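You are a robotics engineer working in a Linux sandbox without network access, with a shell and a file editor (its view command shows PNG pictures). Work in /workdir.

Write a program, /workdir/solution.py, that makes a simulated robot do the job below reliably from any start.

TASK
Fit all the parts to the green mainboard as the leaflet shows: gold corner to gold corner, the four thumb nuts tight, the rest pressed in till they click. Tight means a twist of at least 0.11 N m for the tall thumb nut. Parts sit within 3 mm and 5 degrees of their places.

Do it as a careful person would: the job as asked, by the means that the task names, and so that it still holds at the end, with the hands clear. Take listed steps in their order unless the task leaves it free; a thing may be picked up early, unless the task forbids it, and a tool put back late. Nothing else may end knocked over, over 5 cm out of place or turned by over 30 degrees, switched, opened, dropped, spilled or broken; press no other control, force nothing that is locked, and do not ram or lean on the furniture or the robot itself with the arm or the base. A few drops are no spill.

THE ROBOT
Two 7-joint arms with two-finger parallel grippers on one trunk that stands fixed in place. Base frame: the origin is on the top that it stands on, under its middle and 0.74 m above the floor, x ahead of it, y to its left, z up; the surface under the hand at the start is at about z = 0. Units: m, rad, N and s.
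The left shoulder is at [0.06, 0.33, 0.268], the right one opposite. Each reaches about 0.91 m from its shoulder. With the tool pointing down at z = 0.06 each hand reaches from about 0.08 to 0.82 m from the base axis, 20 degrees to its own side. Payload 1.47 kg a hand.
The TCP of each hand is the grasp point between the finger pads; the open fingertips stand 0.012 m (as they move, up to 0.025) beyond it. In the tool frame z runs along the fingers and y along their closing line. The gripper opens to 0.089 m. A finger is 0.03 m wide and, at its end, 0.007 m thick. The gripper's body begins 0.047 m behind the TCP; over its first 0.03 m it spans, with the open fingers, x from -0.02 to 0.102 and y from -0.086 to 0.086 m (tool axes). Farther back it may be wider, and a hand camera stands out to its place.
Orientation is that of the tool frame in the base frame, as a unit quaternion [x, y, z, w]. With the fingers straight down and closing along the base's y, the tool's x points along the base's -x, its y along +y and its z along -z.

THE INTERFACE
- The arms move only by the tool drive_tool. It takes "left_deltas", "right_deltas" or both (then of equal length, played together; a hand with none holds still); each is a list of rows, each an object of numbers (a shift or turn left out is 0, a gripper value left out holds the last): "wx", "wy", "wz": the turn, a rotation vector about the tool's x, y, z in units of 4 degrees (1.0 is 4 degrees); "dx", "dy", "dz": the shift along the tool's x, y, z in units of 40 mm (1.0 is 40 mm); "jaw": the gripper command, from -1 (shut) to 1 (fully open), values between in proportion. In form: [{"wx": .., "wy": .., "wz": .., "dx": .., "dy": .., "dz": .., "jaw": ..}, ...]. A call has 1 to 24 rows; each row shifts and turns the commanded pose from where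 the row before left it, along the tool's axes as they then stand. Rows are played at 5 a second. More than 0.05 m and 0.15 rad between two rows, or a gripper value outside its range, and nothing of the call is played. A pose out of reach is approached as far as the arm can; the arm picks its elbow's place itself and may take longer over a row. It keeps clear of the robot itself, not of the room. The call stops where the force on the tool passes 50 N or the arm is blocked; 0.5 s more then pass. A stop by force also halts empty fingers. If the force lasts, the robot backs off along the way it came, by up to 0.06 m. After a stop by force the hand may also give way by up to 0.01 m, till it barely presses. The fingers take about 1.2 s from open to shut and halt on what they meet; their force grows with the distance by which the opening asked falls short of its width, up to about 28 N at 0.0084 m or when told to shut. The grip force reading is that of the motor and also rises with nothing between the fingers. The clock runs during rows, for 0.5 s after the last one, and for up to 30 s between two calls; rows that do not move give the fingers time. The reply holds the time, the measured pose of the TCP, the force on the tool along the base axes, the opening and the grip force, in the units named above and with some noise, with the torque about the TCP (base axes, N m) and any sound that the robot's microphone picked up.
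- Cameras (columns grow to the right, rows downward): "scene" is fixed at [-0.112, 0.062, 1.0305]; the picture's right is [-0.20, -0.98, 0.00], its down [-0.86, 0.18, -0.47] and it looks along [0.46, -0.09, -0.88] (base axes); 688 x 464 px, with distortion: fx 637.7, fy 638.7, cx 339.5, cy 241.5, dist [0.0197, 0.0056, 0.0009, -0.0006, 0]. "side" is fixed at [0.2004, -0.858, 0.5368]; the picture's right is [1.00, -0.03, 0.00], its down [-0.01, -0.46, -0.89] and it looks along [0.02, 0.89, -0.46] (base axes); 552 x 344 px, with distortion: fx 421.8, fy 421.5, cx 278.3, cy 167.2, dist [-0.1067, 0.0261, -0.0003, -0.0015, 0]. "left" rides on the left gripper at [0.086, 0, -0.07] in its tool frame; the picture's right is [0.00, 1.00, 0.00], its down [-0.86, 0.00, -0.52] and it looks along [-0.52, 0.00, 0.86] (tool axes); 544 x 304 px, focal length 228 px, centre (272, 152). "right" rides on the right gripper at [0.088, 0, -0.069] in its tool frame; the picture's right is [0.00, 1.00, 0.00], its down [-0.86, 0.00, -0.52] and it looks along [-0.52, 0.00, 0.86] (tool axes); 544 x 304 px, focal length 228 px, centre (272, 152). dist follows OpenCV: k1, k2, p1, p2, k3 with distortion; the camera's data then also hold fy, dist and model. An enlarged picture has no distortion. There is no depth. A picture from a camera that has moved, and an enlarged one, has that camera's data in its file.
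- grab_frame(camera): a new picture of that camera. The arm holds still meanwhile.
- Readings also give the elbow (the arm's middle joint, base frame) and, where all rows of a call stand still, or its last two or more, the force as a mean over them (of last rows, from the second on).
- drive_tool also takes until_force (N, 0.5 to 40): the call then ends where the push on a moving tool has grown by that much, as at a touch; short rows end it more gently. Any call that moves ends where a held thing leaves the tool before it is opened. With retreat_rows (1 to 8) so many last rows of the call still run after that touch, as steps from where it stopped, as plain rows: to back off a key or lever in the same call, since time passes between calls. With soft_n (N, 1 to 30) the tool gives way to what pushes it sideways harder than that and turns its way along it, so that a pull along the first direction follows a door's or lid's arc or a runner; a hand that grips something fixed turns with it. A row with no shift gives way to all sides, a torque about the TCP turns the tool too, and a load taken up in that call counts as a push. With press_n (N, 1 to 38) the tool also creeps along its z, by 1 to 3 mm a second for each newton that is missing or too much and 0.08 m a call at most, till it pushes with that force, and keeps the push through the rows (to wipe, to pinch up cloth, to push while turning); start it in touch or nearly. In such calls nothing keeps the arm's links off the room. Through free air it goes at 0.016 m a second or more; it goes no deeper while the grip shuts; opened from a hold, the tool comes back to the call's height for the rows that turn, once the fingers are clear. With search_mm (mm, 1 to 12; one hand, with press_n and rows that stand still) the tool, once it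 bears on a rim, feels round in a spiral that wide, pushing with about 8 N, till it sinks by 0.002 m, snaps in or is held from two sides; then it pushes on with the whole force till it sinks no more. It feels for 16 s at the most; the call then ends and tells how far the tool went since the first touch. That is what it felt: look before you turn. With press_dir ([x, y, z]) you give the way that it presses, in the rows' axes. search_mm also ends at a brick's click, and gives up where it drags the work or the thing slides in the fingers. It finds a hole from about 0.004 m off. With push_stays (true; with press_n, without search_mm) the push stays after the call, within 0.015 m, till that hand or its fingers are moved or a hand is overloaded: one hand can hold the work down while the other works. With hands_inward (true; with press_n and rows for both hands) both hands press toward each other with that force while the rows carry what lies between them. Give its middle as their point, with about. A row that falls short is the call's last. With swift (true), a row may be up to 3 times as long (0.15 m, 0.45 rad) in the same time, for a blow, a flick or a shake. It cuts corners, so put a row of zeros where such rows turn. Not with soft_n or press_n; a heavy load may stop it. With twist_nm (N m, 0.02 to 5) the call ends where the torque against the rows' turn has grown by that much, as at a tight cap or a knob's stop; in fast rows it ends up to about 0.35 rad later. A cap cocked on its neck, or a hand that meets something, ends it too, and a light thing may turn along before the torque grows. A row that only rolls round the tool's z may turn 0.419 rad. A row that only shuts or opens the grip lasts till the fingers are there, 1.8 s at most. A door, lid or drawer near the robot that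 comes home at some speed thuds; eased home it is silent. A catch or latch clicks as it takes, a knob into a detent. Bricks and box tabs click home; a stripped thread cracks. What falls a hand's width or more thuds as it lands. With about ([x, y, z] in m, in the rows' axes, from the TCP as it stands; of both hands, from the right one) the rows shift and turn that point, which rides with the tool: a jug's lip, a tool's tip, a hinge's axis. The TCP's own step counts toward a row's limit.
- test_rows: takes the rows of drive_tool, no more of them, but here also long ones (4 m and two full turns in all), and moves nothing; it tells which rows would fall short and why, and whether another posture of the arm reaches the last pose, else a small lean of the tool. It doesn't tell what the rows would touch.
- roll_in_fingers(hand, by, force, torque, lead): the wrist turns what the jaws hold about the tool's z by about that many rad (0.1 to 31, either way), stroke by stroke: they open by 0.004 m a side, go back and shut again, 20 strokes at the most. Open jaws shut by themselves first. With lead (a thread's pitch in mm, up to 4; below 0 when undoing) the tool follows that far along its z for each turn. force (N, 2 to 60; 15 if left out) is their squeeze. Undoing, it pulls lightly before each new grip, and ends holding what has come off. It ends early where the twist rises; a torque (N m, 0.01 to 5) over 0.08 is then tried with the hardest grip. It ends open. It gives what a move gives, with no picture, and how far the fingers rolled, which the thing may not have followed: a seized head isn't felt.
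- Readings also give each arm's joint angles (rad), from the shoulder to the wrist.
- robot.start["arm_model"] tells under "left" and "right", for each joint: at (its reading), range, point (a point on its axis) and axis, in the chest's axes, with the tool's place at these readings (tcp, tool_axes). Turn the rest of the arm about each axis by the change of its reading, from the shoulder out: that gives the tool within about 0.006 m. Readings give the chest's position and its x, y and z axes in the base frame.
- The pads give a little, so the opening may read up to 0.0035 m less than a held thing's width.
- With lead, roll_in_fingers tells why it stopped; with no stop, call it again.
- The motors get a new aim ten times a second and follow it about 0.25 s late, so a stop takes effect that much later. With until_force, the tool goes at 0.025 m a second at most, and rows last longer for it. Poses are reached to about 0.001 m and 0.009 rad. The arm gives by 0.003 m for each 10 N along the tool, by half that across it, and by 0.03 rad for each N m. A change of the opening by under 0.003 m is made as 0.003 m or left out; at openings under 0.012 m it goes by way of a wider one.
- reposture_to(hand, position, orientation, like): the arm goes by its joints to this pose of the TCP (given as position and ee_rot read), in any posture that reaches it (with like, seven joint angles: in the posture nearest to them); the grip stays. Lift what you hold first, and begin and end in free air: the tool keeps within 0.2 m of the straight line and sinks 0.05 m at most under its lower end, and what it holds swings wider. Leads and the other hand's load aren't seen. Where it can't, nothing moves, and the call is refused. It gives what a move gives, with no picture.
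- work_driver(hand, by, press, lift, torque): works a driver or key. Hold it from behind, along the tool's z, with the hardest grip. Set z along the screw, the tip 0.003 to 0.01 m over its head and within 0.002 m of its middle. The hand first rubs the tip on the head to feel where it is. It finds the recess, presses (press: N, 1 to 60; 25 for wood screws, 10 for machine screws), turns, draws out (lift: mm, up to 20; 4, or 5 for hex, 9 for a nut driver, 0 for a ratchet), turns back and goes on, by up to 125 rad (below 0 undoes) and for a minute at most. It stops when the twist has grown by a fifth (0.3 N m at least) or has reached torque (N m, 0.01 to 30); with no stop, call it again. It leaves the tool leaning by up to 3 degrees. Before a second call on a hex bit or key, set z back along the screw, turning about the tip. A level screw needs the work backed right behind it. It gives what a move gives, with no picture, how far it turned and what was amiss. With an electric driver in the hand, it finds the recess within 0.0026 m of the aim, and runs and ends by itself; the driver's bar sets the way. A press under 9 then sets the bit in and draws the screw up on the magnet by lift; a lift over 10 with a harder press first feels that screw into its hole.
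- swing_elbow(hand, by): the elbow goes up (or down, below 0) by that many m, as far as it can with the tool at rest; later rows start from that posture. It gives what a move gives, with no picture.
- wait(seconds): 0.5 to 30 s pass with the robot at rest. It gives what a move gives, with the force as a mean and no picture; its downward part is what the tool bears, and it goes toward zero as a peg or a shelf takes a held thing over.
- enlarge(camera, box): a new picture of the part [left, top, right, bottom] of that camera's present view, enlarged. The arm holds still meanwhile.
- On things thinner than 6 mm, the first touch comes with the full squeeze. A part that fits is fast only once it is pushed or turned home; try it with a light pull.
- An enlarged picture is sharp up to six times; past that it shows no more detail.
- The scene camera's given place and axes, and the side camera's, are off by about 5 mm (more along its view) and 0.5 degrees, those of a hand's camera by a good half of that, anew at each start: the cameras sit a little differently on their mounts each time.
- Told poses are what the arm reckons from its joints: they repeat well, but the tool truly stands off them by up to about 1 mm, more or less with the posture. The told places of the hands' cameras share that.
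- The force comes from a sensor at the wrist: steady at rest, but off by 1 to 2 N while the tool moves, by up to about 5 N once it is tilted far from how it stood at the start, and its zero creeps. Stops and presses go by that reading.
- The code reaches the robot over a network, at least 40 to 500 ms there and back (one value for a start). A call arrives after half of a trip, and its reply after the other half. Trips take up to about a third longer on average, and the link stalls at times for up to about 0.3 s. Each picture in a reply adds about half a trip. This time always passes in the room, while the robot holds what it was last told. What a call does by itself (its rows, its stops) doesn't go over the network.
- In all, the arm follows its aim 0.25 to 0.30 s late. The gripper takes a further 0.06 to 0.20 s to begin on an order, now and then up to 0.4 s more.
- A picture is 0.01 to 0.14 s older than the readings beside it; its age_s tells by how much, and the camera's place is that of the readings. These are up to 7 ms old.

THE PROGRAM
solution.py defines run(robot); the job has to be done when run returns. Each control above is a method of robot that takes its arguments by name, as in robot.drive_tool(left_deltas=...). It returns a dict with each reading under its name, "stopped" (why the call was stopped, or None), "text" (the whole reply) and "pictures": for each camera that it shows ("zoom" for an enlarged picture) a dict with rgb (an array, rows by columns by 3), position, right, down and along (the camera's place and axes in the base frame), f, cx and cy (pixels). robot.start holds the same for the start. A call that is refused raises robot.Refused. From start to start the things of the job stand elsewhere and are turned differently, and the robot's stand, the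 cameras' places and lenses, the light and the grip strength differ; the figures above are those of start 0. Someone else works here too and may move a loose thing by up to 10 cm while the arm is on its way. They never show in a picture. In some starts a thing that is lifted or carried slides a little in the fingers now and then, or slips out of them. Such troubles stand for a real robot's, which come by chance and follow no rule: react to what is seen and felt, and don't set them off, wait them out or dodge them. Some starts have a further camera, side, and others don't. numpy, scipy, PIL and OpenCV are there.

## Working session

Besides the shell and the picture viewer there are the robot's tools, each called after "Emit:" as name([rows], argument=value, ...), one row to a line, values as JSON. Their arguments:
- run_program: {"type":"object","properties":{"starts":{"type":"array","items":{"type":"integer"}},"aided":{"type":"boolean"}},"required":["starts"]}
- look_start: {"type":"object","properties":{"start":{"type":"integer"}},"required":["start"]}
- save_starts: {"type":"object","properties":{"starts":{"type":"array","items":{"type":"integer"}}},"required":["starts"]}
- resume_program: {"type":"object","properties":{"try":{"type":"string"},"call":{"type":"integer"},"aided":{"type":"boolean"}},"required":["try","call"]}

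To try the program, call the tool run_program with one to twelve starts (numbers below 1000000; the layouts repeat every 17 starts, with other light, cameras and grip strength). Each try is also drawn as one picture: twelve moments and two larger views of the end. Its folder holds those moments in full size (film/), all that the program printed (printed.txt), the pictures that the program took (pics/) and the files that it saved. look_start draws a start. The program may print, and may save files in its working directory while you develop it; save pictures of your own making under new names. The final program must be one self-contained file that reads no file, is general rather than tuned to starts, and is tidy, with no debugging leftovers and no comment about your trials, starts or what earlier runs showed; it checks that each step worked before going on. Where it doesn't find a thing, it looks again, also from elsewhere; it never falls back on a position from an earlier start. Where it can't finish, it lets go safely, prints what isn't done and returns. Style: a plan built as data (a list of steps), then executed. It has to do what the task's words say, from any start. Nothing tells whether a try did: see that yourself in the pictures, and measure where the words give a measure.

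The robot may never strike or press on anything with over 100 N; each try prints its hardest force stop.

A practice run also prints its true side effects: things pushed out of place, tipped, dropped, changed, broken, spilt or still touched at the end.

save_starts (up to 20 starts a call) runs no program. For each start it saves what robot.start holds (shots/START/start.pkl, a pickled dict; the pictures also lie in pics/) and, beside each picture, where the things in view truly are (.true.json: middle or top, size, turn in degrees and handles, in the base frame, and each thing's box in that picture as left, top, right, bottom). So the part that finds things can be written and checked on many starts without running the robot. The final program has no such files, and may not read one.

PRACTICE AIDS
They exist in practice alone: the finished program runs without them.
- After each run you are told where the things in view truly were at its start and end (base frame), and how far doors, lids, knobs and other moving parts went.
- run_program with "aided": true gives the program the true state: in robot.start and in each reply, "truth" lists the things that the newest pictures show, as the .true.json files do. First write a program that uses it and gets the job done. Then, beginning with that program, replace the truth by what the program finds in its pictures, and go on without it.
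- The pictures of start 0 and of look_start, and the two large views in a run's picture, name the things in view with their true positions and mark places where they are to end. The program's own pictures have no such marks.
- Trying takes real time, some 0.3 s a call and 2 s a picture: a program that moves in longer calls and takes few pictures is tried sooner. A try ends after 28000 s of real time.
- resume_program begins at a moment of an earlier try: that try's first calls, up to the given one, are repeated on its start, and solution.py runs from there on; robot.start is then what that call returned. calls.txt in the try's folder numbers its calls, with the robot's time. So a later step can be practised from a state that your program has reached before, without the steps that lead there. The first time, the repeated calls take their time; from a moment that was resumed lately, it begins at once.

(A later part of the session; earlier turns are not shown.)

```bash
cd /workdir; cat src/60_looking.py src/62_survey.py src/64_finding.py; cat lg.sh go.sh dev/main.py
```

```text
# ---------------------------------------------------------------------------
# Taking pictures
# ---------------------------------------------------------------------------

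def camera_view(picture, error=np.eye(4), bias=(0, 0, 0)):
    R = Rotation.from_matrix(np.stack([picture[k] for k in ("right", "down", "along")], 1))
    T = pose(R.as_matrix(), 1000 * np.array(picture["position"]) + bias)
    return View(picture["rgb"], T @ error, picture["f"], picture["cx"], picture["cy"])


def photograph(bench, hand, point=None, size=None):
    """An enlarged picture that is size high at the point, by a hand's camera or from above."""
    name = hand.side if hand else "scene"
    error, bias = (hand.camera_error, hand.bias) if hand else (bench.camera_error, np.zeros(3))
    whole = camera_view(bench.cameras[name], error)
    if hand:
        whole.T = hand.pose @ LENS @ error
    corner, extent = np.zeros(2), whole.size.astype(float)
    if point is not None:
        extent *= np.clip(size * whole.scale(point) / extent[1], 1 / 6, 1)
        corner = np.clip(whole.project(point) - extent / 2, 0, whole.size - extent)
    bounds = np.floor(10 * np.r_[corner, corner + extent]) / 10
    reply = bench.call("enlarge", camera=name, box=bounds.tolist())
    view = camera_view(reply["pictures"]["zoom"], error, bias)
    for h in bench.hands:
        view.screens += [(fingers(h.width), h.pose)] if h is hand else h.screens()
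    dump(view, hand)  # DEV
    return view


def find_view(hand, target, size, earlier=(), slant=25, but=(), reach=175.0, partner=None):
    """Move the hand's camera to where it sees the target points best.

    The line of sight is to lean by about slant degrees and to differ from the earlier views'.
    """
    bench, point = hand.bench, target.mean(0)
    things = bench.things(but) + hand.other.screens()
    tool = np.vstack([gripper(FULL_OPENING).balls, fingers(0).balls])

    def viewing(azimuth, lean, stretch):
        far = max(reach, 1.6 * size) * stretch
        off_axis = 34 - np.degrees(np.arctan(size / 2 / far))
        sight = rotation(Y, -off_axis) @ Z
        R = rotation(Z, azimuth) @ rotation(Y, lean - off_axis) @ rotation(X, 180)
        T = pose(R, point - R @ (LENS[:3, 3] + far * sight))
        overlap = max([R @ sight @ unit(point - E[:3, 3]) for E in earlier], default=0)
        cost = abs(lean - slant) / 25 + max(55 - np.degrees(np.arccos(overlap)), 0) / 9 + stretch
        yield cost
        found = hand.posture(T, tool=tool, partner=partner, room=CLEARANCE)
        if found:
            eye = apply(T, LENS[:3, 3])
            cost += found[1] + 7 * hidden(target + 2 * unit(eye - target), eye, things).mean()
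            for effort, extra in ((0, 0.0), (40, 1.0)):
                yield cost + extra
                route = hand.route(found[0], effort)
                if route:
                    yield SimpleNamespace(cost=cost + extra, T=T, route=route)

    best = choose((viewing(azimuth + bench.rng.uniform(-5, 5), lean, stretch)
                   for azimuth in range(0, 360, 30) for lean in (12, 25, 40, 55, 70)
                   for stretch in (1, 1.45)), 25)
    if best is None:
        raise Setback(f"the {hand.side} camera cannot get a view")
    say('VIEW', hand.side, f'{best.cost:.1f}', len(best.route))  # DEV
    hand.travel(best.T, best.route)


def look(hand, target, size, earlier=(), slant=25, but=()):
    find_view(hand, target, size, [view.T for view in earlier], slant, but)
    return photograph(hand.bench, hand, target.mean(0), size)
# ---------------------------------------------------------------------------
# Finding the board, and squaring the cameras up with it
# ---------------------------------------------------------------------------

def board_from_above(view):
    """The pose of the board in a picture of the whole bench, or None."""
    chart = Chart(view, (330, 0, PCB_TOP), 520, 3.0)
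    _, T = chart.search(BOARD, [shift(330) @ turn(Z, a) for a in range(0, 360, 4)], detail=200)[0]
    T = fit(BOARD, T, [view], (10, 10, 0.01, 0.01, 0.01, 3), (4, 3, 2, 1.5), most=600)
    edges, colours, seen = judge(BOARD, T, [view])
    return T if edges > 0.4 and colours > 0.35 and seen > 0.8 else None


def leaflet_from_above(view, board):
    """The pose of the leaflet that stands behind the board, or None."""
    chart = Chart(view, apply(board, (0, 260, 120)), 330, 3.0).cover([(MAT, board)])
    stances = [board @ shift(0, 190) @ turn(Z, a) @ LEAFLET_LEAN for a in range(-20, 21, 2)]
    fits = []
    for _, T in chart.search(LEAFLET, stances, 2, detail=160)[:12]:
        foot = view.cast(T[:3, 3], 0)
        fits.append(fit(LEAFLET, pose(T[:3, :3], foot), [view], (10, 10, 0.1, 0.7, 0.1, 3),
                        (4, 3, 2, 1.5), pivot=pose(board[:3, :3], foot)))
    best = max(fits, key=lambda T: judge(LEAFLET, T, [view])[0])
    return best if judge(LEAFLET, best, [view])[0] > 0.5 else None


def looked_at(view, z):
    return view.cast(view.eye + view.T[:3, :3] @ np.r_[(view.size / 2 - view.c) / view.f, 1], z)


def board_in(view, guess, near):
    """The pose of the board as one picture has it; near tells that the guess is close."""
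    point = looked_at(view, PCB_TOP)
    if not near:
        guess = Chart(view, point, 130, 1.5).search(BOARD, [guess], detail=500)[0][1]
    return fit(BOARD, guess, [view], (4, 4, 6, 0.6, 0.6, 0.6),
               (3, 2, 1.2, 0.8, 0.5, 0.3)[2 * near:], pivot=pose(None, point), most=900)


def square_up(shots, board):
    """From each hand's pictures of the board: its camera's error, its bias, and the board's pose."""
    def unpack(x):
        return ([(step_pose(v[:6]), v[6:]) for v in x[:18].reshape(2, 9)],
                board @ step_pose([x[18], x[19], 0, 0, 0, x[20]]))

    def correction(x, k, view):
        error, bias = unpack(x)[0][k]
        return shift(*bias) @ view.T @ error @ inverse(view.T)

    def misses(x):
        rows = [x[:18] / np.tile([3, 3, 3, 0.008, 0.008, 0.008, 0.6, 0.6, 0.45], 2)]
        for (k, view), T, point in zip(views, seen, points):
            D = correction(x, k, view) @ T @ inverse(unpack(x)[1])
            rows.append(np.r_[(apply(D, point) - point) / 0.3, rotvec(D[:3, :3]) / 0.002])
        return np.concatenate(rows)

    views = [(k, view) for k, own in enumerate(shots) for view in own]
    points = [looked_at(view, PCB_TOP) for _, view in views]
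    x = np.zeros(21)
    for near in (False, True, True):
        seen = [board_in(view, inverse(correction(x, k, view)) @ unpack(x)[1], near) for k, view in views]
        x = least_squares(misses, x, loss="soft_l1", x_scale="jac").x
    say('CAL', np.sqrt((misses(x)[18:].reshape(-1,6)**2).mean(0))*[.3,.3,.3,.115,.115,.115], x[6:9], x[15:18], x[:3], x[9:12])  # DEV
    if np.median(np.abs(misses(x))) > 1.5:
        raise Setback("the hand cameras' pictures of the board do not agree")
    return unpack(x)


def get_bearings(bench):
    """Find the board and what stands round it, and square all the cameras up with the board."""
    for hand in bench.hands:
        hand.slide(shift(z=max(400 - hand.pose[2, 3], 0)) @ hand.aim, step=30, rest=0)
    bench.fixtures = [(TRUNK, np.eye(4)), (UNSEEN, np.eye(4))]
    for place in range(len(WAITING_PLACES)):
        for hand in bench.hands:
            hand.stand_by(first=place)
        above = photograph(bench, None)
        board = board_from_above(above)
        leaflet = None if board is None else leaflet_from_above(above, board)
        if leaflet is not None:
            break
    if board is None:
        raise Setback("the mainboard is not to be seen")
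    behind = (LEAFLET_ROOM, board) if leaflet is None else (LEAFLET, leaflet)
    bench.furnish(board, behind)
    bench.fixtures.append((PARTS_ROOM, board))
    shots = [[], []]
    for hand, views in zip(bench.hands, shots):
        for size, slant, x, y in ((250, 15, 0, 0), (130, 40, 30, -20), (130, 25, 0, 50),
                                  (130, 40, 30, -20), (130, 25, 0, 0)):
            views.append(look(hand, apply(board, [(x, y, 65)]), size, views, slant))
        hand.stand_by()
    errors, true_board = square_up(shots, board)
    for hand, (error, bias) in zip(bench.hands, errors):
        hand.camera_error, hand.bias = hand.camera_error @ error, hand.bias + bias
        hand.aim = shift(*bias) @ hand.aim
    closer = photograph(bench, None, apply(board, (0, 0, PCB_TOP)), 260)
    amend = true_board @ inverse(
        fit(BOARD, board, [above, closer], (5, 5, 10, 0.6, 0.6, 0.6), (2, 1.2, 0.8, 0.5), most=900))
    bench.camera_error = bench.camera_error @ inverse(above.T) @ amend @ above.T
    above.T = amend @ above.T
    leaflet = leaflet_from_above(above, true_board)
    bench.furnish(true_board, behind if leaflet is None else (LEAFLET, leaflet))
# ---------------------------------------------------------------------------
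# Finding the parts
# ---------------------------------------------------------------------------

NEAR_SPOTS = [(x, y) for x in (-300, -100, 100, 300) for y in (-120, 100)]
FAR_SPOTS = [(x, y) for x in (-500, -300, -100, 100, 300, 500) for y in (-300, -120, 100, 300)
             if (x, y) not in NEAR_SPOTS]
SURE, PLAUSIBLE = 0.38, 0.25


def best_sighting(bench, kind, charts):
    """The merit and the pose of the likeliest part of this kind on the charts."""
    shape, others = kind.shape, bench.things()
    places = [(score, T, chart.view) for chart in charts if chart.pitch == kind.pitch
              and (chart.layer(kind.colour) > 0).sum() * chart.pitch ** 2 > 0.04 * shape.radius ** 2
              for score, T in chart.search(shape, shift(*chart.centre[:2], 10) @ kind.stances(False), 3)]
    tried, best = [], (0.0, None)
    for _, T, view in sorted(places, key=lambda place: -place[0]):
        centre = apply(T, shape.centre)
        if len(tried) == 28:
            break
        if (sum(np.linalg.norm(centre - p) < 12 for p in tried) >= 4
                or any(k is kind and np.linalg.norm((centre - p)[:2]) < 12 for k, p in bench.mirages)):
            continue
        tried.append(centre)
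        T = shift(*view.cast(centre, centre[2] - 10 + bench.level(centre)) - centre) @ T
        T = fit(shape, T, [view], (3, 3, 1, 12, 12, 6), (2.5, 1.5, 1.0, 0.6), most=120)
        if not impossible(bench, kind, T, bench.parts):
            best = max(best, (merit(shape, T, [view], others), T), key=lambda item: item[0])
    return best


def clash(kind, T, part):
    """Whether a part of this kind at T would take the room of the known part."""
    points = apply(inverse(part.pose) @ T, kind.body.balls[:, :3])
    return (part.kind.body.distance(points) < 2).mean() > 0.3


def impossible(bench, kind, T, parts):
    """Whether a part of this kind at T would be in the bench, in a holder or in one of the parts."""
    middle = apply(inverse(bench.board) @ T, kind.body.centre)
    return (apply(T, kind.body.wire)[:, 2].min() < -5 or HOLDERS.distance(middle) < 1
            or any(clash(kind, T, part) for part in parts))


def scan(bench, views, least, on_board=False):
    """Add those of the missing parts that the pictures show at least so clearly."""
    bare = (MAT, HOLDERS, BOARD, TRAY) if on_board else (MAT, HOLDERS)
    known = [thing for thing in bench.things() if thing[0] not in bare]
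    kinds = [kind for kind in KINDS if bench.missing(kind) > 0]
    charts = [Chart(view, looked_at(view, 20), 170, pitch).cover(known)
              for pitch in {kind.pitch for kind in kinds} for view in views]
    for kind in kinds:
        if kind in (NARROW_SINK, NUT):
            charts = [chart.cover([(HOLDERS, bench.board)]) for chart in charts]
        while bench.missing(kind) > 0:
            score, T = best_sighting(bench, kind, charts)
            say('SIGHT', kind.name, f'{score:.2f}', '' if T is None else bf(T))  # DEV
            if score < least:
                break
            bench.parts.append(Part(kind, T))
            charts = [chart.cover([(kind.body, T)]) for chart in charts]


def survey(bench, spots=NEAR_SPOTS):
    """Look from above: forget the parts that have gone, and add those that are missing."""
    for hand in bench.hands:
        hand.stand_by()
    views = [photograph(bench, None, apply(bench.board, (*at, 10)), 300) for at in spots]
    for part in bench.loose():
        shape, others = part.kind.shape, bench.things([part])
        view = max(views, key=lambda v: judge(shape, part.pose, [v], others)[2])
        T = fit(shape, part.pose, [view], (2, 2, 1, 3, 3, 3), others=others)
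        if judge(shape, T, [view], others)[2] > 0.6 and merit(shape, T, [view], others) < PLAUSIBLE:
            bench.parts.remove(part)
    scan(bench, views, SURE)
    return views


def sweep(bench, spots, done, least=SURE, on_board=False):
    """Look over these spots with the hands' cameras, till done says that it is enough."""
    for at in spots:
        if done():
            break
        point = apply(bench.board, (*at, 20))
        hand = nearer_hand(bench, point)
        with suppress(Setback):
            hand.other.stand_by()
            scan(bench, [look(hand, point + 50 * np.array([X, Y, -X, -Y]), 200, slant=12)], least, on_board)


def nearer_hand(bench, point):
    return bench.hands[int(point[1] < 0)]


def search(bench, done):
    """Look for missing parts, ever wider and closer, till done says that it is enough."""
    traces, bench.traces = bench.traces, []
    sweep(bench, traces, done, on_board=True)
    if done():
        return
    views = survey(bench)

    def hidden_share(at):
        points = apply(bench.board, [(at[0] + x, at[1] + y, 10) for x in range(-90, 91, 30) for y in range(-60, 61, 30)])
        return 1 - np.any([view.shows(points, [(TRUNK, np.eye(4))]) for view in views], 0).mean()

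    spots = sorted(((x, y) for x in (300, 150, 0, -150, -300) for y in (-160, -20, 120)),
                   key=lambda at: -hidden_share(at))
    for stage in (lambda: sweep(bench, [at for at in spots if hidden_share(at) > 0.1], done),
                  lambda: scan(bench, views, SURE, True), lambda: scan(bench, views, PLAUSIBLE),
                  lambda: sweep(bench, spots, done, on_board=True), lambda: survey(bench, FAR_SPOTS),
                  lambda: sweep(bench, FAR_SPOTS, done), bench.mirages.clear):
        if not done():
            stage()


def meeting_point(views, points):
    """Where the two lines of sight through the points come closest, and by how much they miss."""
    a, b = (unit(point - view.eye) for view, point in zip(views, points))
    between, cosine = views[1].eye - views[0].eye, a @ b
    near = views[0].eye + a * (between @ (a - cosine * b)) / (1 - cosine ** 2)
    far = views[1].eye + b * (between @ (cosine * a - b)) / (1 - cosine ** 2)
    return (near + far) / 2, np.linalg.norm(near - far)


def guesses(bench, part, views):
    """Poses near the part's own that two pictures suggest, the best first."""
    kind, centre = part.kind, part.centre
    charts = [Chart(view, centre, kind.shape.radius + 30, 0.85 * kind.pitch) for view in views[:2]]
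    found = []
    for T in kind.stances(True):
        T = shift(*centre - apply(T, kind.shape.centre)) @ T
        for (first, A), (second, B) in itertools.product(*(
                chart.places(kind.shape, T, 1 + (kind in (NUT, MEMORY)), 60) for chart in charts)):
            point, miss = meeting_point(views[:2], [apply(P, kind.shape.centre) for P in (A, B)])
            score = first + second - 0.025 * miss - 0.004 * np.linalg.norm(point - centre)
            found.append((score, shift(*point - centre) @ T))
    return [T for _, T in sorted(found, key=lambda item: -item[0])]


def polish(shape, T, views, others, rng, spread=(2.2, 2.2, 2.2, 4, 4, 4), patience=14, pivot=None):
    """Jolt a fitted pose out of false rests, such as one fin further on; its merit and pose."""
    best, left = (merit(shape, T, views, others), T), patience
    pivot = T @ shift(*shape.centre) if pivot is None else pivot
    reaches = (2.5, 1.5, 0.8, 0.5)[max(spread[:3]) < 4:]
    while left:
        v = 1.5 * rng.normal(size=6) * spread * np.repeat([1, np.pi / 180], 3) * (rng.random(6) < 0.45)
        T = fit(shape, pivot @ step_pose(v) @ inverse(pivot) @ best[1], views, spread, reaches, others, pivot, 120)
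        back = apply(T, shape.wire[::9]) - apply(best[1], shape.wire[::9])
        score = merit(shape, T, views, others) if np.abs(back).max() > 0.5 else 0
        left = patience if score > best[0] + 0.01 else left - 1
        best = max(best, (score, T), key=lambda item: item[0])
    return best


def marked_way(kind, T, views, others):
    """Of the poses that look like T, the one that has the kind's coloured mark where it is seen."""
    if kind.guises == 1:
        return T
    mark = Shape(kind.solids[-1:])

    def agreement(P):
        points = [apply(P, mark.patches(apply(inverse(P), view.eye), 40)[0]) for view in views]
        seen = np.concatenate([view.looks(p, mark.colour[0])[view.shows(p, others)]
                               for view, p in zip(views, points)])
        return (seen.sum() + 1) / (len(seen) + 3)

    return max((T @ turn(Z, 360 * k / kind.guises) for k in range(kind.guises)), key=agreement)


def pinpoint(bench, part, views, settled=(), enough=1.0):
    """Set the part's pose as the pictures have it, and tell how well they bear it out.

    It cannot be where a settled part is. A first fit that is good enough ends the search.
    A holder hides the beeper's plug, but keeps it square with the board.
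    """
    kind, others = part.kind, bench.things([part])

    def rated(T):
        barred = impossible(bench, kind, T, settled)
        moved = length(apply(T, kind.shape.centre) - part.centre)
        return 0.0 if barred else merit(kind.shape, T, views, others) * min(1.0, 1.1 - moved / 100), T

    def tried(T):
        return rated(fit(kind.shape, T, views, (3, 3, 3, 10, 10, 10), (2.5, 2, 1.3, 0.8, 0.5), others, most=120))

    results = [tried(part.pose)]
    if results[0][0] < enough:
        starts = []
        for T in guesses(bench, part, views)[:150]:
            if len(starts) < 14 and not any(clash(kind, T, p) for p in settled) and all(
                    angle_between(T, S) > 14 or distance(T, S) > 8 for S in starts):
                starts.append(T)
        results = sorted(results + [tried(T) for T in starts], key=lambda result: -result[0])
    results += [rated(polish(kind.shape, results[0][1], views, others, bench.rng)[1])]
    score, T = max(results, key=lambda result: result[0])
    say('PIN', kind.name, np.array([r[0] for r in results[:6]]), f'-> {score:.2f}', bf(T))  # DEV
    if score > kind.least:
        local = inverse(bench.board) @ T
        if kind is BEEPER and local[2, 2] > 0.9 and HOLDERS.distance(local[:3, 3]) < 2:
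            T = T @ turn(Z, -np.degrees(np.arctan2(local[1, 0], local[0, 0])))
        part.pose = fit(kind.shape, marked_way(kind, T, views, others), views, (1, 1, 1, 4, 4, 4),
                        (0.6, 0.4, 0.35), others, most=400)
    return score


def examine(hand, part):
    """Take a close look at a loose part and at those next to it."""
    bench, views = hand.bench, []
    size = 2 * part.kind.shape.radius + 70
    for slant in (20, 35, 35):
        views.insert(0, look(hand, apply(part.pose, shuffled(part.kind.body.wire)[:30]), size, views, slant, [part]))
        score = len(views) > 1 and pinpoint(bench, part, views)
        if score > part.kind.least + 0.13:
            break
    if score <= part.kind.least:
        bench.lose(part, mirage=True)
        raise Setback(f"the {part.kind.name} is not where it was seen")
    settled = [part]
    for other in bench.loose():
        if other is not part and gap(other.kind.body, other.pose, [(part.kind.body, part.pose)], 35) < 35:
            if judge(other.kind.shape, other.pose, views, bench.things([other]))[2] > 0.4:
                if pinpoint(bench, other, views, settled, enough=0.5) > other.kind.least:
                    settled.append(other)
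    return views
#!/bin/bash
# lg.sh run_start from [to]   compact log between step marks; S=1: only events
sed -n "/===== $2 /,/===== ${3:-end} /p" /workdir/runs/${1%_*}_start${1#*_}/log.txt | sed 's/ q \[[^]]*\]//; s/  */ /g; s/\[ /[/g; s/ \]/]/g; s/array//g; s/stopped in row [0-9]* ([a-z]* hand)://; s/|[0-9]*\]/]/; s/INSPECT \([0-9. ]*\) \[.*moved/INSP \1/; s/ e \[[^]]*\] [0-9.]* F/ F/; s/\.\([] ]\)/\1/g; s/PIN \([a-z ]*\) \[[^]]*\]/PIN \1/' | grep -v -e ' VIEW ' -e ANCHOR | if [ -n "$S" ]; then grep -v '^\[[0-9]*\]  *[lr] .*w[0-9.]* $'; else cat; fi | cut -c1-${W:-170}
#!/bin/bash
# go.sh STEPS [RESUME file] [extra dev files]
cd /workdir; echo "TRIES=${TRIES:-3}; STEPS=$1; RESUME='${2:+/workdir/$2}'" > dev/opt.py; shift; shift; python build.py dev/opt.py dev/main.py "$@"
def dev_restore(robot,f):
    s,cams=pickle.load(open(f,'rb')); robot.start.setdefault('pictures',{})
    b=Bench(robot); BB[0]=b; b.cameras=cams; b.camera_error=s['camera_error']; b.traces=s['traces']
    b.furnish(s['board'],(LEAFLET,s['leaflet'][0]) if s['leaflet'] else (LEAFLET_ROOM,s['board']))
    b.parts=[Part(KINDS[k],T,None if i is None else PLAN[i],f) for (k,T,i),f in zip(s['parts'],s['fast'])]
    for h,d in zip(b.hands,s['hands']):
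        h.__dict__.update(d); h.held=None if d['held'] is None else b.parts[d['held']]
    return b
def run(robot):
    global ATTEMPTS,GO_ON; ATTEMPTS=TRIES; GO_ON=True
    try:
        if RESUME: b=dev_restore(robot,RESUME)
        else:
            b=Bench(robot); BB[0]=b
            persevere(b,lambda a:get_bearings(b)); persevere(b,lambda a:search(b,lambda:len(b.parts)==len(PLAN)))
        bad=[PLAN.index(s) for s in carry_out(b,[PLAN[i] for i in STEPS])]
        mark(b,'end')
        for hand in b.hands: persevere(b,lambda a:hand.held and put_down(hand))
        for hand in b.hands: persevere(b,lambda a:hand.stand_by())
        import resource
        print('failed',bad,'clock',b.reply['clock'],'cpu',round(time.process_time()),'MB',resource.getrusage(0).ru_maxrss//1024)
    except Exception:
        say(traceback.format_exc()); print(traceback.format_exc()[-600:])
```

```bash
cd /workdir; for s in 51 52 53 54 56 57 59 61 62 63; do echo "== $s"; grep -E "SETBACK|=====|REFUSED|OFF GOAL" runs/021_start$s/log.txt | sed 's/  */ /g' | awk '/=====/{step=$0; sub(/.*===== /,"",step); split(step,a," "); cur=a[1]; next} {sub(/SETBACK /,""); print cur": "substr($0,1,90)}' | grep -v REFUSED | uniq -c -f2 | head -40; done
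```

```text
== 51
      1 1: [185|47] OFF GOAL [-0.18 0.01 0.18 -0. -0.03 0.01 0.02]
      1 3: [301|56] the fingers did not get round the copper heat sink 59
      1 3: [318|58] the robot refused reposture_to: it found no way there; nothing moved 61
      1 3: [343|60] the copper heat sink slipped out of the fingers 64
      1 3: [367|63] the robot refused reposture_to: it found no way there; nothing moved 67
      1 4: [504|74] the thumb nut does not go in 91
      1 6: [1001|93] OFF GOAL [-0.3 0. 0.3 -0. 0. -0. -0. ]
      1 6: [1054|95] OFF GOAL [-0.16 0. 0.16 -0.01 0. 0.01 -0.01]
      1 7: [1282|105] the part has turned in the fingers 140
      1 7: [1286|106] OFF GOAL [-0.69 -0. 0.69 0. -0. -0. 0.01]
      1 7: [1312|107] OFF GOAL [-0.28 0. 0.28 0. -0.01 -0. 0.01]
      1 8: [1511|112] OFF GOAL [-0.16 -0. 0.16 0. -0. -0. 0. ]
      1 10: [1612|123] the memory stick slipped out of the fingers 169
      1 12: [1770|142] the security module has shifted in the fingers 193
      1 12: [1779|144] OFF GOAL [ 0.21 0.01 -0.21 -0. -0. 0. 0.01]
      1 12: [1787|144] the security module has been put down, to be taken anew 193
      1 14: [1919|152] OFF GOAL [ 0.15 -0. -0.15 -0. -0. 0. -0. ]
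      1 14: [1976|163] the part has turned in the fingers 224
      1 14: [1983|163] OFF GOAL [-0.21 -0. 0.21 0. -0.03 0. 0.03]
      1 14: [1986|163] the part has turned in the fingers 226
== 52
      1 : [34|3] OFF GOAL [-0.15 0. 0.16 -0. -0.01 0. 0.01]
      1 : [46|3] OFF GOAL [ 0.26 0.01 -0.26 -0. -0.01 0.01 0.01]
      1 0: [118|45] OFF GOAL [-0.4 0.1 0.1 -0.02 0.39 0.08 -0.29]
      1 0: [125|46] the part has turned in the fingers 25
      1 0: [145|47] the processor has been put down, to be taken anew 25
      1 6: [950|94] OFF GOAL [ 0.14 0. -0.15 -0.01 0. 0.01 -0. ]
      1 7: [1302|117] OFF GOAL [-0.15 -0. 0.15 0. 0. -0. -0. ]
      1 7: [1329|118] OFF GOAL [-0.29 0. 0.29 -0. 0.01 0. -0.01]
      1 9: [1620|131] the memory stick slipped out of the fingers 139
      1 11: [1868|163] the memory stick slipped out of the fingers 184
      1 11: [1929|174] the memory stick slipped out of the fingers 199
      1 11: [2120|191] the memory stick is not to be found 258
      1 11: [2293|207] the memory stick is not to be found 316
      1 11: [2460|223] the memory stick is not to be found 374
      1 11: [2511|228] OFF GOAL [-1.25 0.5 0.31 -0.49 -2.26 -2.71 2.28]
      1 11: [2645|240] the memory stick is not to be found 432
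      1 11: [2822|257] the memory stick is not to be found 490
      1 11: [3000|274] the memory stick is not to be found 548
      1 12: [3069|282] OFF GOAL [-0.73 0.45 0.21 -0.52 -2.72 -2.74 2.71]
      1 12: [3071|282] OFF GOAL [ 0.47 0.05 -0.16 -0.07 -0.44 0.19 0.34]
      1 12: [3073|282] OFF GOAL [ 0.23 0.05 -0.06 -0.19 -0.82 0.13 0.79]
      1 14: [3216|288] OFF GOAL [ 0.17 0. -0.17 0. -0.01 -0. 0. ]
      1 14: [3253|304] the part has turned in the fingers 579
      1 14: [3276|306] OFF GOAL [-0.24 0.13 0.03 -0.01 0.11 0.07 -0.2 ]
      1 14: [3382|312] the beeper does not go in 605
      1 14: [3402|313] the beeper has been put down, to be taken anew 605
      1 14: [3460|323] OFF GOAL [ 1.88 0.31 -0.25 -0.44 1.42 -2.51 -1.68]
      1 14: [3467|323] OFF GOAL [-1.06 0.08 0.01 -0.09 -4.39 0.29 4.52]
      1 17: [3709|354] OFF GOAL [-0.17 -0. 0.18 0. -0.01 -0. 0.01]
      1 17: [3722|354] the network card has been put down, to be taken anew 643
== 53
      1 0: [103|46] the fingers cannot get at the processor 23
      1 0: [121|49] the fingers cannot get at the processor 25
      1 0: [136|52] the fingers cannot get at the processor 27
      1 0: [151|56] the fingers cannot get at the processor 29
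      1 0: [165|59] the fingers cannot get at the processor 31
      1 0: [176|63] the fingers cannot get at the processor 33
      1 0: [192|66] the fingers cannot get at the processor 35
      1 0: [206|69] the fingers cannot get at the processor 37
      1 6: [923|108] OFF GOAL [ 0.79 0.49 -0.06 -0.47 2.61 -2.96 -2.56]
      1 7: [1224|123] OFF GOAL [ 0.74 0.59 -0.16 -0.59 2.51 -2.45 -2.6 ]
      1 7: [1226|123] OFF GOAL [-0.44 -0.02 0.19 -0.07 0.45 0.13 -0.36]
      1 7: [1228|123] OFF GOAL [ 0.31 0.02 -0.21 -0.11 0.33 -0.14 -0.45]
      1 11: [1698|149] the memory stick does not sit in its place 158
      1 11: [1739|155] the memory stick slipped out of the fingers 161
      1 11: [1774|159] OFF GOAL [ 0.55 0.1 -0.01 -0.04 -0.53 0.21 0.32]
      1 11: [1864|169] OFF GOAL [-0.89 0.07 -0.05 0. 0.7 0. -0.64]
      1 11: [1892|172] OFF GOAL [ 0.15 -0. -0.16 -0.01 0.01 0.01 -0.01]
      1 11: [1920|175] OFF GOAL [-0.91 0.22 0.05 0.04 -0.05 -0.17 -0.94]
      1 11: [1987|184] the memory stick is not to be found 224
      1 11: [2079|198] the memory stick is not where it was seen 247
      1 11: [2116|202] OFF GOAL [-0.36 0. 0.03 -0.13 -0.02 0.12 0.51]
      1 12: [2247|217] the security module has been put down, to be taken anew 275
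== 54
      1 0: [199|51] OFF GOAL [ 0.27 0. -0.26 -0. 0.01 0.01 -0.01]
      1 4: [423|66] OFF GOAL [-0.3 0. 0.3 -0. -0.02 0. 0.01]
      1 4: [431|69] the thumb nut is not where it was seen 72
      1 4: [472|76] the fingers did not get round the thumb nut 77
      1 4: [516|87] the fingers did not get round the thumb nut 81
      1 4: [576|98] OFF GOAL [-0.17 0. 0.17 -0. -0.02 -0. 0.01]
      1 4: [595|99] OFF GOAL [-0.16 0. 0.17 0. 0.01 0. -0.01]
      1 4: [622|100] OFF GOAL [-0.42 0. 0.42 -0. 0.02 0. -0.01]
      1 5: [870|123] the thumb nut has shifted in the fingers 102
      1 6: [1248|156] OFF GOAL [-0.16 0. 0.16 -0. -0.01 0. 0.01]
      1 7: [1465|172] OFF GOAL [-0.16 -0. 0.16 0. 0. -0. -0. ]
      1 7: [1465|172] the thumb nut is no longer as it was seen 132
      1 7: [1487|191] the fingers cannot get at the thumb nut 136
      1 7: [1556|197] the fingers did not get round the thumb nut 140
      1 7: [1612|211] the fingers did not get round the thumb nut 144
      1 7: [1671|233] the fingers did not get round the thumb nut 147
      1 7: [1698|236] OFF GOAL [-0.15 -0. 0.15 -0. -0. 0. 0. ]
      1 7: [1740|255] the fingers did not get round the thumb nut 152
      1 7: [1795|276] the fingers did not get round the thumb nut 155
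      1 7: [1849|302] the thumb nut slipped out of the fingers 158
      1 8: [1919|308] the memory stick does not sit in its place 169
      1 8: [1928|316] the fingers cannot get at the memory stick 171
      1 8: [2091|328] the memory stick does not sit in its place 194
      1 8: [2148|335] the memory stick has been put down, to be taken anew 197
      1 8: [2154|336] OFF GOAL [-0.49 0.05 0.18 0. 0.39 -0. -0.33]
      1 9: [2291|351] the part has turned in the fingers 214
      1 9: [2341|353] the memory stick slipped out of the fingers 222
      1 9: [2430|364] the memory stick slipped out of the fingers 234
      1 9: [2575|383] OFF GOAL [-1.16 0.28 0.09 0.04 0.02 -0.16 -1.15]
      1 9: [2649|397] the fingers cannot get at the memory stick 296
      1 10: [2698|404] the memory stick slipped out of the fingers 299
      1 10: [2833|418] OFF GOAL [-0.89 0.21 0.04 0.05 -0.05 -0.16 -0.93]
      1 10: [2938|434] the memory stick slipped out of the fingers 362
      1 10: [3070|446] OFF GOAL [-0.85 0.21 0.04 0.04 -0.04 -0.15 -0.89]
      1 10: [3137|457] the fingers cannot get at the memory stick 424
      1 10: [3198|466] the memory stick had to be moved to a place with more room 427
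      1 11: [3240|472] the fingers did not get round the memory stick 430
      1 11: [3268|476] the fingers did not get round the memory stick 433
      1 11: [3304|483] the fingers did not get round the memory stick 436
      1 11: [3339|494] the fingers did not get round the memory stick 439
== 56
      1 0: [192|47] OFF GOAL [-0.21 0. 0.21 0. -0.01 -0. 0.01]
      1 1: [286|59] the part has turned in the fingers 46
      1 1: [310|61] the blue heat sink has shifted in the fingers 48
      1 1: [331|61] the blue heat sink has been put down, to be taken anew 48
      1 2: [477|75] the fingers did not get round the narrow heat sink 64
      1 2: [661|85] the narrow heat sink does not go home 86
      1 4: [846|108] OFF GOAL [-0.26 0. 0.26 0. 0.02 -0. -0.02]
      1 6: [1366|160] the thumb nut is not where it was seen 128
      1 6: [1418|190] no room for the right hand to come near 139
      1 7: [1768|226] the thumb nut has been put down, to be taken anew 157
      1 11: [2222|252] OFF GOAL [-0.47 0.26 0.12 0.01 0.47 -0. -0.33]
      1 12: [2328|270] the fingers did not get round the security module 211
      1 12: [2374|278] the security module has been put down, to be taken anew 214
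      1 12: [2395|281] OFF GOAL [ 0.83 0.38 -0.29 -0.47 2.76 -3.04 -2.71]
      1 14: [2567|307] OFF GOAL [ 0.16 -0. -0.16 -0. -0.01 0. 0. ]
      1 14: [2590|309] the beeper has been put down, to be taken anew 240
      1 14: [2647|321] OFF GOAL [ 0.53 0.51 -0.13 -0.68 2.85 -2.96 -2.98]
      1 14: [2652|321] OFF GOAL [-0.28 0.05 0.11 -0.12 0.59 0.13 -0.52]
      1 end: [2886|342] OFF GOAL [ 0.15 -0. -0.16 0. 0. 0. -0. ]
== 57
      1 : [137|39] OFF GOAL [-0.42 0.13 0.08 -0.03 0.21 0.13 -0.29]
      1 0: [220|49] OFF GOAL [-0.15 -0. 0.15 0. -0. -0. 0. ]
      1 3: [363|58] OFF GOAL [ 0.86 0.32 -0.15 -0.02 -0.53 0.07 0.59]
      1 3: [385|58] OFF GOAL [-0.17 0. 0.17 0. 0.01 -0. -0.01]
      1 4: [462|72] OFF GOAL [-1.12 0.45 0.22 -0.42 -2.61 -3.52 2.47]
      1 4: [469|72] OFF GOAL [ 0.77 0.03 -0.22 -0.1 -0.75 0.26 -5.7 ]
      1 4: [478|72] OFF GOAL [-0.27 -0. 0.09 -0.11 -0.31 -0.15 0.43]
      1 4: [501|72] OFF GOAL [-0.16 0. 0.16 0. 0.02 -0. -0.01]
      1 4: [524|73] OFF GOAL [-0.22 0. 0.22 -0. 0.01 0. -0.01]
      1 4: [701|73] OFF GOAL [-0.18 -0. 0.18 -0. -0.01 -0.01 0.01]
      1 6: [962|99] OFF GOAL [-0.47 0.11 0.07 -0.02 0.22 0.11 -0.36]
      1 7: [1255|123] the fingers cannot get at the thumb nut 111
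      1 7: [1275|126] the thumb nut is not where it was seen 114
      1 7: [1290|127] OFF GOAL [-1.05 0.45 0.27 -0.52 -2.54 -3.05 2.53]
      1 7: [1292|127] OFF GOAL [-0.22 0.06 0.22 -0.36 -1.41 -0.16 1.54]
      1 7: [1338|139] the robot refused reposture_to: it found no way there; nothing moved 127
      1 7: [1352|143] the thumb nut is not where it was seen 130
      1 7: [1427|156] the fingers did not get round the thumb nut 146
      1 7: [1484|167] the thumb nut has shifted in the fingers 151
      1 7: [1506|170] OFF GOAL [-1.05 0.48 0.32 -0.64 -2.49 -2.86 2.62]
      1 7: [1508|170] OFF GOAL [ 0.45 -0. -0.18 -0.05 -0.35 0.19 0.19]
      1 7: [1509|170] OFF GOAL [ 0.15 0.04 -0.07 -0.28 -1.13 0.07 1.09]
      1 8: [1763|178] OFF GOAL [-0.16 -0. 0.17 -0. -0.02 -0. 0.02]
      1 12: [2002|201] OFF GOAL [-0.18 -0. 0.17 0. 0.01 -0.01 -0.01]
      1 12: [2002|202] the security module is not where it was seen 202
      1 14: [2174|232] OFF GOAL [ 0.74 0.47 -0.26 -0.52 2.79 -3.19 -2.79]
      1 14: [2176|232] OFF GOAL [ 0.91 -0.14 -0.28 -0.31 0.47 -0.54 -0.99]
      1 14: [2209|233] the beeper has been put down, to be taken anew 236
== 59
      1 1: [239|53] OFF GOAL [-0.17 0. 0.18 0. -0.02 0. 0.01]
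      1 5: [732|87] no room for the right hand to come near 82
      1 6: [1003|101] the thumb nut is not where it was seen 93
      1 6: [1056|120] OFF GOAL [-0.21 -0. 0.2 -0. -0.01 0. 0.01]
      1 7: [1348|127] the fingers did not get round the thumb nut 123
      1 7: [1379|132] the fingers did not get round the thumb nut 126
      1 7: [1408|136] the fingers did not get round the thumb nut 129
      1 7: [1438|143] the fingers did not get round the thumb nut 132
      1 7: [1472|147] the fingers did not get round the thumb nut 135
      1 7: [1508|153] the fingers did not get round the thumb nut 138
      1 7: [1549|158] the fingers did not get round the thumb nut 141
      1 7: [1584|162] the fingers did not get round the thumb nut 144
      1 12: [1907|199] the security module had to be moved to a place with more room 183
      1 14: [2093|212] the part has turned in the fingers 210
== 61
      1 0: [138|49] OFF GOAL [-0.2 0.01 0.2 0. 0.02 -0. -0.02]
      1 0: [140|49] OFF GOAL [-0.25 0. 0.25 -0. 0.01 -0. -0.01]
      1 4: [446|79] OFF GOAL [-0.24 0. 0.23 -0. 0.01 0. -0.01]
      1 6: [935|92] the part has turned in the fingers 95
      1 12: [1640|127] OFF GOAL [ 0.24 -0. -0.24 0. 0.01 -0. -0.01]
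      1 12: [1673|134] OFF GOAL [-0.21 0. 0.21 0. -0. -0. 0.01]
      1 12: [1676|134] the security module has shifted in the fingers 159
      1 14: [1836|149] the part has turned in the fingers 185
      1 14: [1914|154] the beeper does not sit in its place 201
== 62
      1 : [54|4] OFF GOAL [-0.31 0.2 0.01 -0.03 0.28 0.2 -0.2 ]
      1 1: [167|45] OFF GOAL [-0.42 0. 0.41 0. 0.01 -0.01 -0.01]
      1 5: [658|73] the robot refused reposture_to: it found no way there; nothing moved 79
      1 5: [663|76] OFF GOAL [-0.01 0.01 0.05 0.01 -0.12 -0. 0.16]
      1 6: [965|90] OFF GOAL [-1.02 0.48 0.31 -0.64 -2.51 -2.84 2.63]
      1 6: [1230|98] OFF GOAL [-0.17 -0.01 0.17 0. -0.01 0. 0.01]
      1 7: [1316|117] the thumb nut slipped out of the fingers 116
      1 7: [1358|126] OFF GOAL [-0.15 0. 0.15 0. -0.01 -0.01 0.01]
      1 7: [1385|127] OFF GOAL [-0.17 0. 0.17 -0. 0.01 -0. -0.01]
      1 7: [1444|129] the thumb nut does not go in 136
      1 12: [1925|155] OFF GOAL [ 0.55 0.1 -0.2 -0.02 -0.31 0.14 0.32]
      1 15: [2126|168] OFF GOAL [ 0.22 -0. -0.23 -0. 0.01 0. -0.01]
      1 16: [2195|178] OFF GOAL [ 0.37 -0. -0.36 0. 0. -0. 0. ]
      1 17: [2323|199] the network card had to be moved to a place with more room 240
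== 63
      1 0: [124|45] OFF GOAL [-0.11 0.01 0.18 -0. -0.08 0.01 0.02]
      1 0: [160|47] OFF GOAL [ 0.15 -0. -0.15 -0. -0. 0. 0. ]
      1 1: [299|51] the blue heat sink does not sit in its place 52
      1 3: [438|60] OFF GOAL [ 0.98 0.14 -0.08 -0. -0.59 -0.01 0.62]
      1 4: [549|73] OFF GOAL [-0.3 0. 0.3 -0. 0.01 0. -0. ]
      1 6: [1077|114] OFF GOAL [-0.17 -0. 0.17 0. -0.01 -0.01 0. ]
      1 7: [1295|137] the fingers did not get round the thumb nut 121
      1 7: [1367|162] the thumb nut has been put down, to be taken anew 124
      1 10: [1769|192] the fingers did not get round the memory stick 160
      1 11: [1835|199] OFF GOAL [-1.79 0.45 0.68 -0.68 -1.86 -2.51 2.24]
      1 12: [1915|209] OFF GOAL [ 0.53 0.08 -0.07 -0.04 -0.23 0.19 0.34]
      1 14: [2084|227] OFF GOAL [-0.54 0.16 0.09 -0.04 0.37 0.36 -0.18]
      1 17: [2236|238] OFF GOAL [ 0.15 0. -0.16 -0.01 0. 0. -0.01]
```

```bash
cd /workdir; W=190 ./lg.sh 021_52 9 10 | head -60
```

```text
[1565] ===== 9 clock 1565.3 pic 132 call 510
[1568]  l [-309.7 21 380.2] F [0.3 -0.5 0.1] w20.6 
[1571]  r [-167.3 -25.2 272.7] F [-0.3 0.8 0] w16.1 
[1577]  r [63.9 -182.1 293.5] F [-0.3 0.8 0.4] w16.1 
[1577] PIN memory stick -> 0.67 [-191.2 -47.8 13.8] r[0.3 0.9 -0]
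[1577] PIN graphics card -> 0.50 [-243.7 50.9 14.1] r[1.6 0.3 -0.2]
[1577] PIN memory stick -> 0.62 [-219.1 -47.8 14] r[0.2 0.9 -0]
[1577] PICK right c1.7 ['Site', 'Site'] tilt 1/0 6.8 [18.8, 15.8] [0 0 27]
[1583]  r [63.8 -181.9 293.6] F [-0.4 1 0.2] w18.9 
[1588]  r [-189.3 -48.9 119.9] F [-0.4 0.7 -0.1] w18.9 
[1588] CONFIRM 0.93 [0.93 0.99 0.9] [0.63 0.34 -0.07]
[1592]  r [-190.3 -48.4 65.9] F [-0.3 0.6 -0.2] w18.9 
[1593]  r [-190.4 -48.4 65.9] F [-0.2 0.9 0] w6.6 
[1595]  r [-190.1 -47.9 80.1] F [-0.5 0.8 -0.3] w6.6 
[1596]  r [-189.7 -48.1 110.1] F [-0.4 0.7 -0.4] w6.6 
[1597]  r [-188.3 -74.8 136.6] F [-0.9 0.5 -0.7] w6.6 
[1600]  r [-57.5 -39.2 121.4] F [-0.3 0.8 -0.2] w6.6 
[1602]  l [-254.4 -4.9 257.1] F [0 -0.2 0.5] w20.6 
[1602] INSP 0.68 0.70 [-0.73 -1.03 2.25] [-3.65 -0.12 0.37] [-56.4 -39.4 67.9] r[-0.2 -3.8 -0.5] 137
[1604]  r [-54.4 -38.4 122.5] F [-0.3 0.7 -0.4] w6.6 
[1606]  r [-55.2 -38.2 93.5] F [-0.5 0.7 0] w6.6 
[1606] INSP 0.69 0.69 [-0.51 -0.43 -0.08] [-0.4 0.05 -0.01] [-57.7 -38.5 39.4] r[0 -0.5 -0.1] 139
[1609]  r [-55.4 -38.1 91.1] F [-0.4 0.6 -0.1] w6.6 
[1610]  r [-54.9 -37.2 90.8] F [-0.4 0.7 -0.2] w6.6 
[1611]  r [-54 -37.7 90.8] F [-0.5 0.8 -0.3] w6.6 
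[1613]  r [-54 -37.7 90.8] F [-0.2 0.8 -0.1] w6.6 
[1614]  r [-55.2 -38.2 90.6] F [-0.4 0.7 -0.2] w6.6 
[1617]  r [-54.1 -38 84.4] F [-0.5 0.1 0.9] w6.6  TOUCH 
[1617] DOWN [0.52 1.1 0.24] [-57 -38.5 30.3] r[-0.2 -0 -0.1] 5.699999999999999
[1620]  r [-54.7 -37.3 85.5] F [-0.2 -1.7 3.7] w0.0  TOUCH heard: snap
[1620] SETBACK the memory stick slipped out of the fingers 139
[1623]  r [213.3 205.6 338.8] F [-0.6 0.9 0] w0.0 
[1625]  r [521.1 113.9 547.4] F [-0.5 1 0.2] w0.0 
[1627]  r [710.4 -129.6 400.1] F [-0.5 0.9 -0.1] w0.0 
[1630]  l [-45.6 -46.2 256.2] F [0 -0.3 -0.1] w20.6 
[1630] SIGHT memory stick 0.35 [-49.8 -38.9 28.8] r[-3.8 -12 -0.6]
[1633]  l [-310 20.1 380.5] F [0.1 -0.6 0.1] w20.6 
[1634]  r [710.3 -129.6 400.1] F [-0.4 0.9 0] w0.0 
[1634] SIGHT memory stick 0.00 
[1638]  r [710.4 -130 399.8] F [-0.5 0.8 0.1] w0.0 
[1640]  l [-319.7 -126.8 253.4] F [0 -0.3 0] w20.6 
[1640] SIGHT memory stick 0.00 
[1642]  l [-130.2 -126.4 253.6] F [0 -0.5 -0.2] w20.6 
[1642] SIGHT memory stick 0.00 
[1645]  l [-308.6 20.6 379.6] F [0 -0.4 0.2] w20.6 
[1647]  r [461.8 -47.1 343.3] F [-0.6 0.7 0] w0.0 
[1649]  r [313.8 -161.6 256.1] F [-0.5 0.7 0] w0.0 
[1649] SIGHT memory stick 0.00 
[1649] SIGHT memory stick 0.55 [-57.5 -36.1 28.1] r[2.9 1.6 -0.3]
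[1654]  r [102.4 -69.9 387.5] F [-0.6 0.8 -0.2] w0.0 
[1656]  r [-179.3 -43 273.7] F [-0.4 1 0] w0.0 
[1659]  r [-47.8 48.1 171.5] F [-0.6 1 0.4] w0.0 
[1659] PIN memory stick -> 0.69 [-220 -48.1 12.1] r[0.1 0.6 -0]
[1659] PIN graphics card -> 0.43 [-245.3 50.3 11.8] r[0.8 0.1 0.2]
[1659] PIN memory stick -> 0.63 [-248.2 -47.9 11.9] r[0.3 0.9 -0.1]
[1659] PICK right c4.1 ['Site', 'Site'] tilt 1/0 6.8 [18.8, 15.8] [0 0 27]
[1665]  r [-48.1 48.2 171.7] F [-1 0.9 0.2] w18.9 
[1669]  r [-218.9 -48.4 118.6] F [-0.1 0.8 0.3] w18.9 
[1669] CONFIRM 0.91 [0.92 0.98 0.89] [0.4 -0.77 0.1]
[1673]  r [-217.8 -48.5 64.4] F [-0.7 0.8 -0.2] w18.9 
```

```bash
cd /workdir; W=190 ./lg.sh 021_52 11 12 | grep -v SIGHT | head -75
```

```text
[1823] ===== 11 clock 1823.0 pic 181 call 660
[1827]  r [234.1 244.2 355.5] F [-0.7 0.7 -0.2] w16.1 
[1829]  r [603.5 165.8 543.5] F [-0.9 0.3 -0.2] w16.1 
[1832]  r [710.5 -129.3 399.8] F [-0.8 0.6 -0.3] w16.1 
[1835]  l [-12.8 -51.3 287] F [-0.3 -0.3 0] w20.6 
[1838]  l [-111.1 39.8 268.2] F [-0.5 -0.2 -0.1] w20.6 
[1838] PIN memory stick -> 0.51 [-55.2 -37.7 30] r[0.2 -3 -0]
[1838] PICK left c13.4 ['Site'] tilt 14/15 58.27439942567212 [70.27439942567213] [-26.84 -60.29 14.5]
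[1851]  l [-111.1 39.8 268.1] F [-0.5 -0.2 0.1] w69.6 
[1853]  r [710.1 -130.1 400] F [-0.6 0.7 -0.1] w16.1 
[1855]  l [-79.3 -80.6 116.2] F [-0.3 -0.2 -0.1] w69.6 
[1855] CONFIRM 0.51 [0.54 0.87 0.67] [-0.16 -0.19 0.02]
[1859]  l [-81.4 -92.7 63.9] F [-0.2 -0.4 0] w69.6 
[1864]  l [-73.9 -94.8 67.3] F [-17.9 -29.7 6.6] w37.4 
[1866]  l [-78 -95.8 74.9] F [-7.8 -19.8 -9.8] w28.3 heard: pop
[1868]  l [-80.5 -80.5 126] F [-0.2 -0.4 0.2] w0.0 
[1868] SETBACK the memory stick slipped out of the fingers 184
[1869]  r [710.8 -130.1 399.8] F [-0.8 0.7 -0.3] w16.1 
[1872]  l [-47.4 -38.4 256.7] F [-0.3 -0.3 -0.1] w0.0 
[1875]  l [-310.3 20.3 380.2] F [-0.2 -0.4 0.3] w0.0 
[1881]  l [-300.2 -145.7 256.3] F [-0.2 -0.5 0.2] w0.0 
[1885]  l [-130.9 -125.6 253.9] F [-0.3 -0.5 0.1] w0.0 
[1888]  l [-308.7 20.2 380.3] F [-0.2 -0.4 0.3] w0.0 
[1890]  r [465.3 -45.4 342.5] F [-0.5 1 -0.1] w16.1 
[1892]  r [314.7 -160 255.7] F [-0.6 0.7 0] w16.1 
[1897]  r [709.6 -129.2 399.9] F [-1 0.6 0.2] w16.1 
[1898]  l [-67.6 -4.9 286.7] F [-0.5 -0.3 0.3] w0.0 
[1903]  l [-63.3 -152.1 267.8] F [0 -0.3 0.3] w0.0 
[1903] PIN memory stick -> 0.47 [-84.9 -35.6 30.4] r[0.1 3.8 -0.6]
[1903] PICK right c12.1 ['Site'] tilt 31/30 33.26410010966307 [40.26410010966307] [-9.98 46.95 32]
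[1912]  r [710.6 -129.8 399.9] F [-0.5 0.7 -0.2] w39.9 
[1914]  l [-310 20.1 380.4] F [-0.4 -0.4 0.2] w0.0 
[1916]  r [677.7 -28.8 594.7] F [-0.5 0.6 -0.3] w39.9 
[1919]  r [364.5 250.6 411.1] F [-0.5 0.5 -0.3] w39.9 
[1921]  r [-79.9 -27.8 131.4] F [-0.7 0.7 -0.2] w39.9 
[1921] CONFIRM 0.82 [0.84 0.96 0.29] [-0.37 -0.26 -0.09]
[1925]  r [-88.3 -0.5 85.3] F [-0.6 1.3 1.6] w39.9 
[1927]  r [-80.2 0.5 82.6] F [-3.3 -12.4 4.5] w9.1 
[1928]  r [-81.4 -0.8 87.6] F [-0.7 -3.4 -12.6] w7.3 
[1929]  r [-85.2 -9.9 115.3] F [-0.4 0.4 -0.4] w0.0  the held thing left the tool 
[1929] SETBACK the memory stick slipped out of the fingers 199
[1930]  l [-309.5 20.6 379.5] F [-0.2 -0.4 0.2] w0.0 
[1933]  r [233.4 289.6 418.7] F [-0.4 0.2 -0.3] w0.0 
[1935]  r [684.9 134.3 648.3] F [-0.5 -0.2 -0.1] w0.0 
[1938]  r [710.5 -129.5 400] F [-0.5 0.8 -0.2] w0.0 
[1939]  r [710.4 -129.4 400.2] F [-0.6 0.7 -0.3] w0.0 
[1943]  l [-87.2 -32.1 256.2] F [-0.4 -0.3 0.2] w0.0 
[1947]  l [-309.8 20.5 380.4] F [-0.2 -0.5 0] w0.0 
[1948]  r [710.5 -129.7 400.3] F [-0.5 0.7 0] w0.0 
[1954]  l [-299.2 -145.5 255.8] F [-0.3 -0.6 0.2] w0.0 
[1959]  l [-128.6 -127.2 253] F [-0.2 -0.5 0.2] w0.0 
[1961]  l [-309.1 20 379.1] F [-0.3 -0.6 0.2] w0.0 
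[1963]  r [466.6 -43.5 341.7] F [-0.6 0.9 -0.4] w0.0 
[1965]  r [314.4 -158.7 256.3] F [-0.5 0.8 -0.1] w0.0 
[1970]  r [710.7 -129.2 400.2] F [-0.5 0.7 -0.3] w0.0 
[1975]  l [-298.8 -146.2 256] F [-0.2 -0.6 0.2] w0.0 
[1976]  r [711.1 -129.2 400.4] F [-0.4 0.7 0.1] w0.0 
[1980]  l [-131 -125.8 254] F [-0.1 -0.5 0] w0.0 
[1982]  l [-308.5 20.1 380.3] F [-0.2 -0.5 0.1] w0.0 
[1985]  r [458.6 -33.2 401.8] F [-0.5 0.7 -0.2] w0.0 
[1987]  r [288.8 -179.1 390.4] F [-0.3 0.9 0] w0.0 
[1989]  r [164.5 -159.6 256.3] F [-0.4 0.5 -0.1] w0.0 
[1992]  r [467.4 -33.5 388.2] F [-0.5 0.9 -0.3] w0.0 
[1994]  r [711 -129.6 400.6] F [-0.3 0.7 -0.6] w0.0 
[1997]  l [-287.4 112.6 256] F [-0.1 -0.6 0.3] w0.0 
[1999]  l [-309.8 20.6 380.7] F [-0.1 -0.5 0.4] w0.0 
[2003]  r [310.7 -39.6 390.2] F [-0.2 0.5 -0.3] w0.0 
[2007]  r [300.8 105.6 256.2] F [-0.3 0.7 -0.1] w0.0 
[2009]  r [163.2 -26.6 256.8] F [-0.3 0.5 -0.1] w0.0 
[2010]  r [163.4 113.3 256] F [-0.5 0.8 -0.4] w0.0 
[2013]  r [439.7 241.8 416.7] F [-0.5 0.7 -0.3] w0.0 
[2015]  r [735.1 120.6 591.8] F [-0.8 -0.2 0.1] w0.0 
[2017]  r [709.6 -129.2 399.8] F [-0.5 0.7 -0.2] w0.0 
[2021]  l [-0.1 -146.1 255.8] F [-0.3 -0.6 0.3] w0.0 
[2023]  r [710.3 -129.1 400.4] F [-0.3 0.5 0] w0.0 
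```

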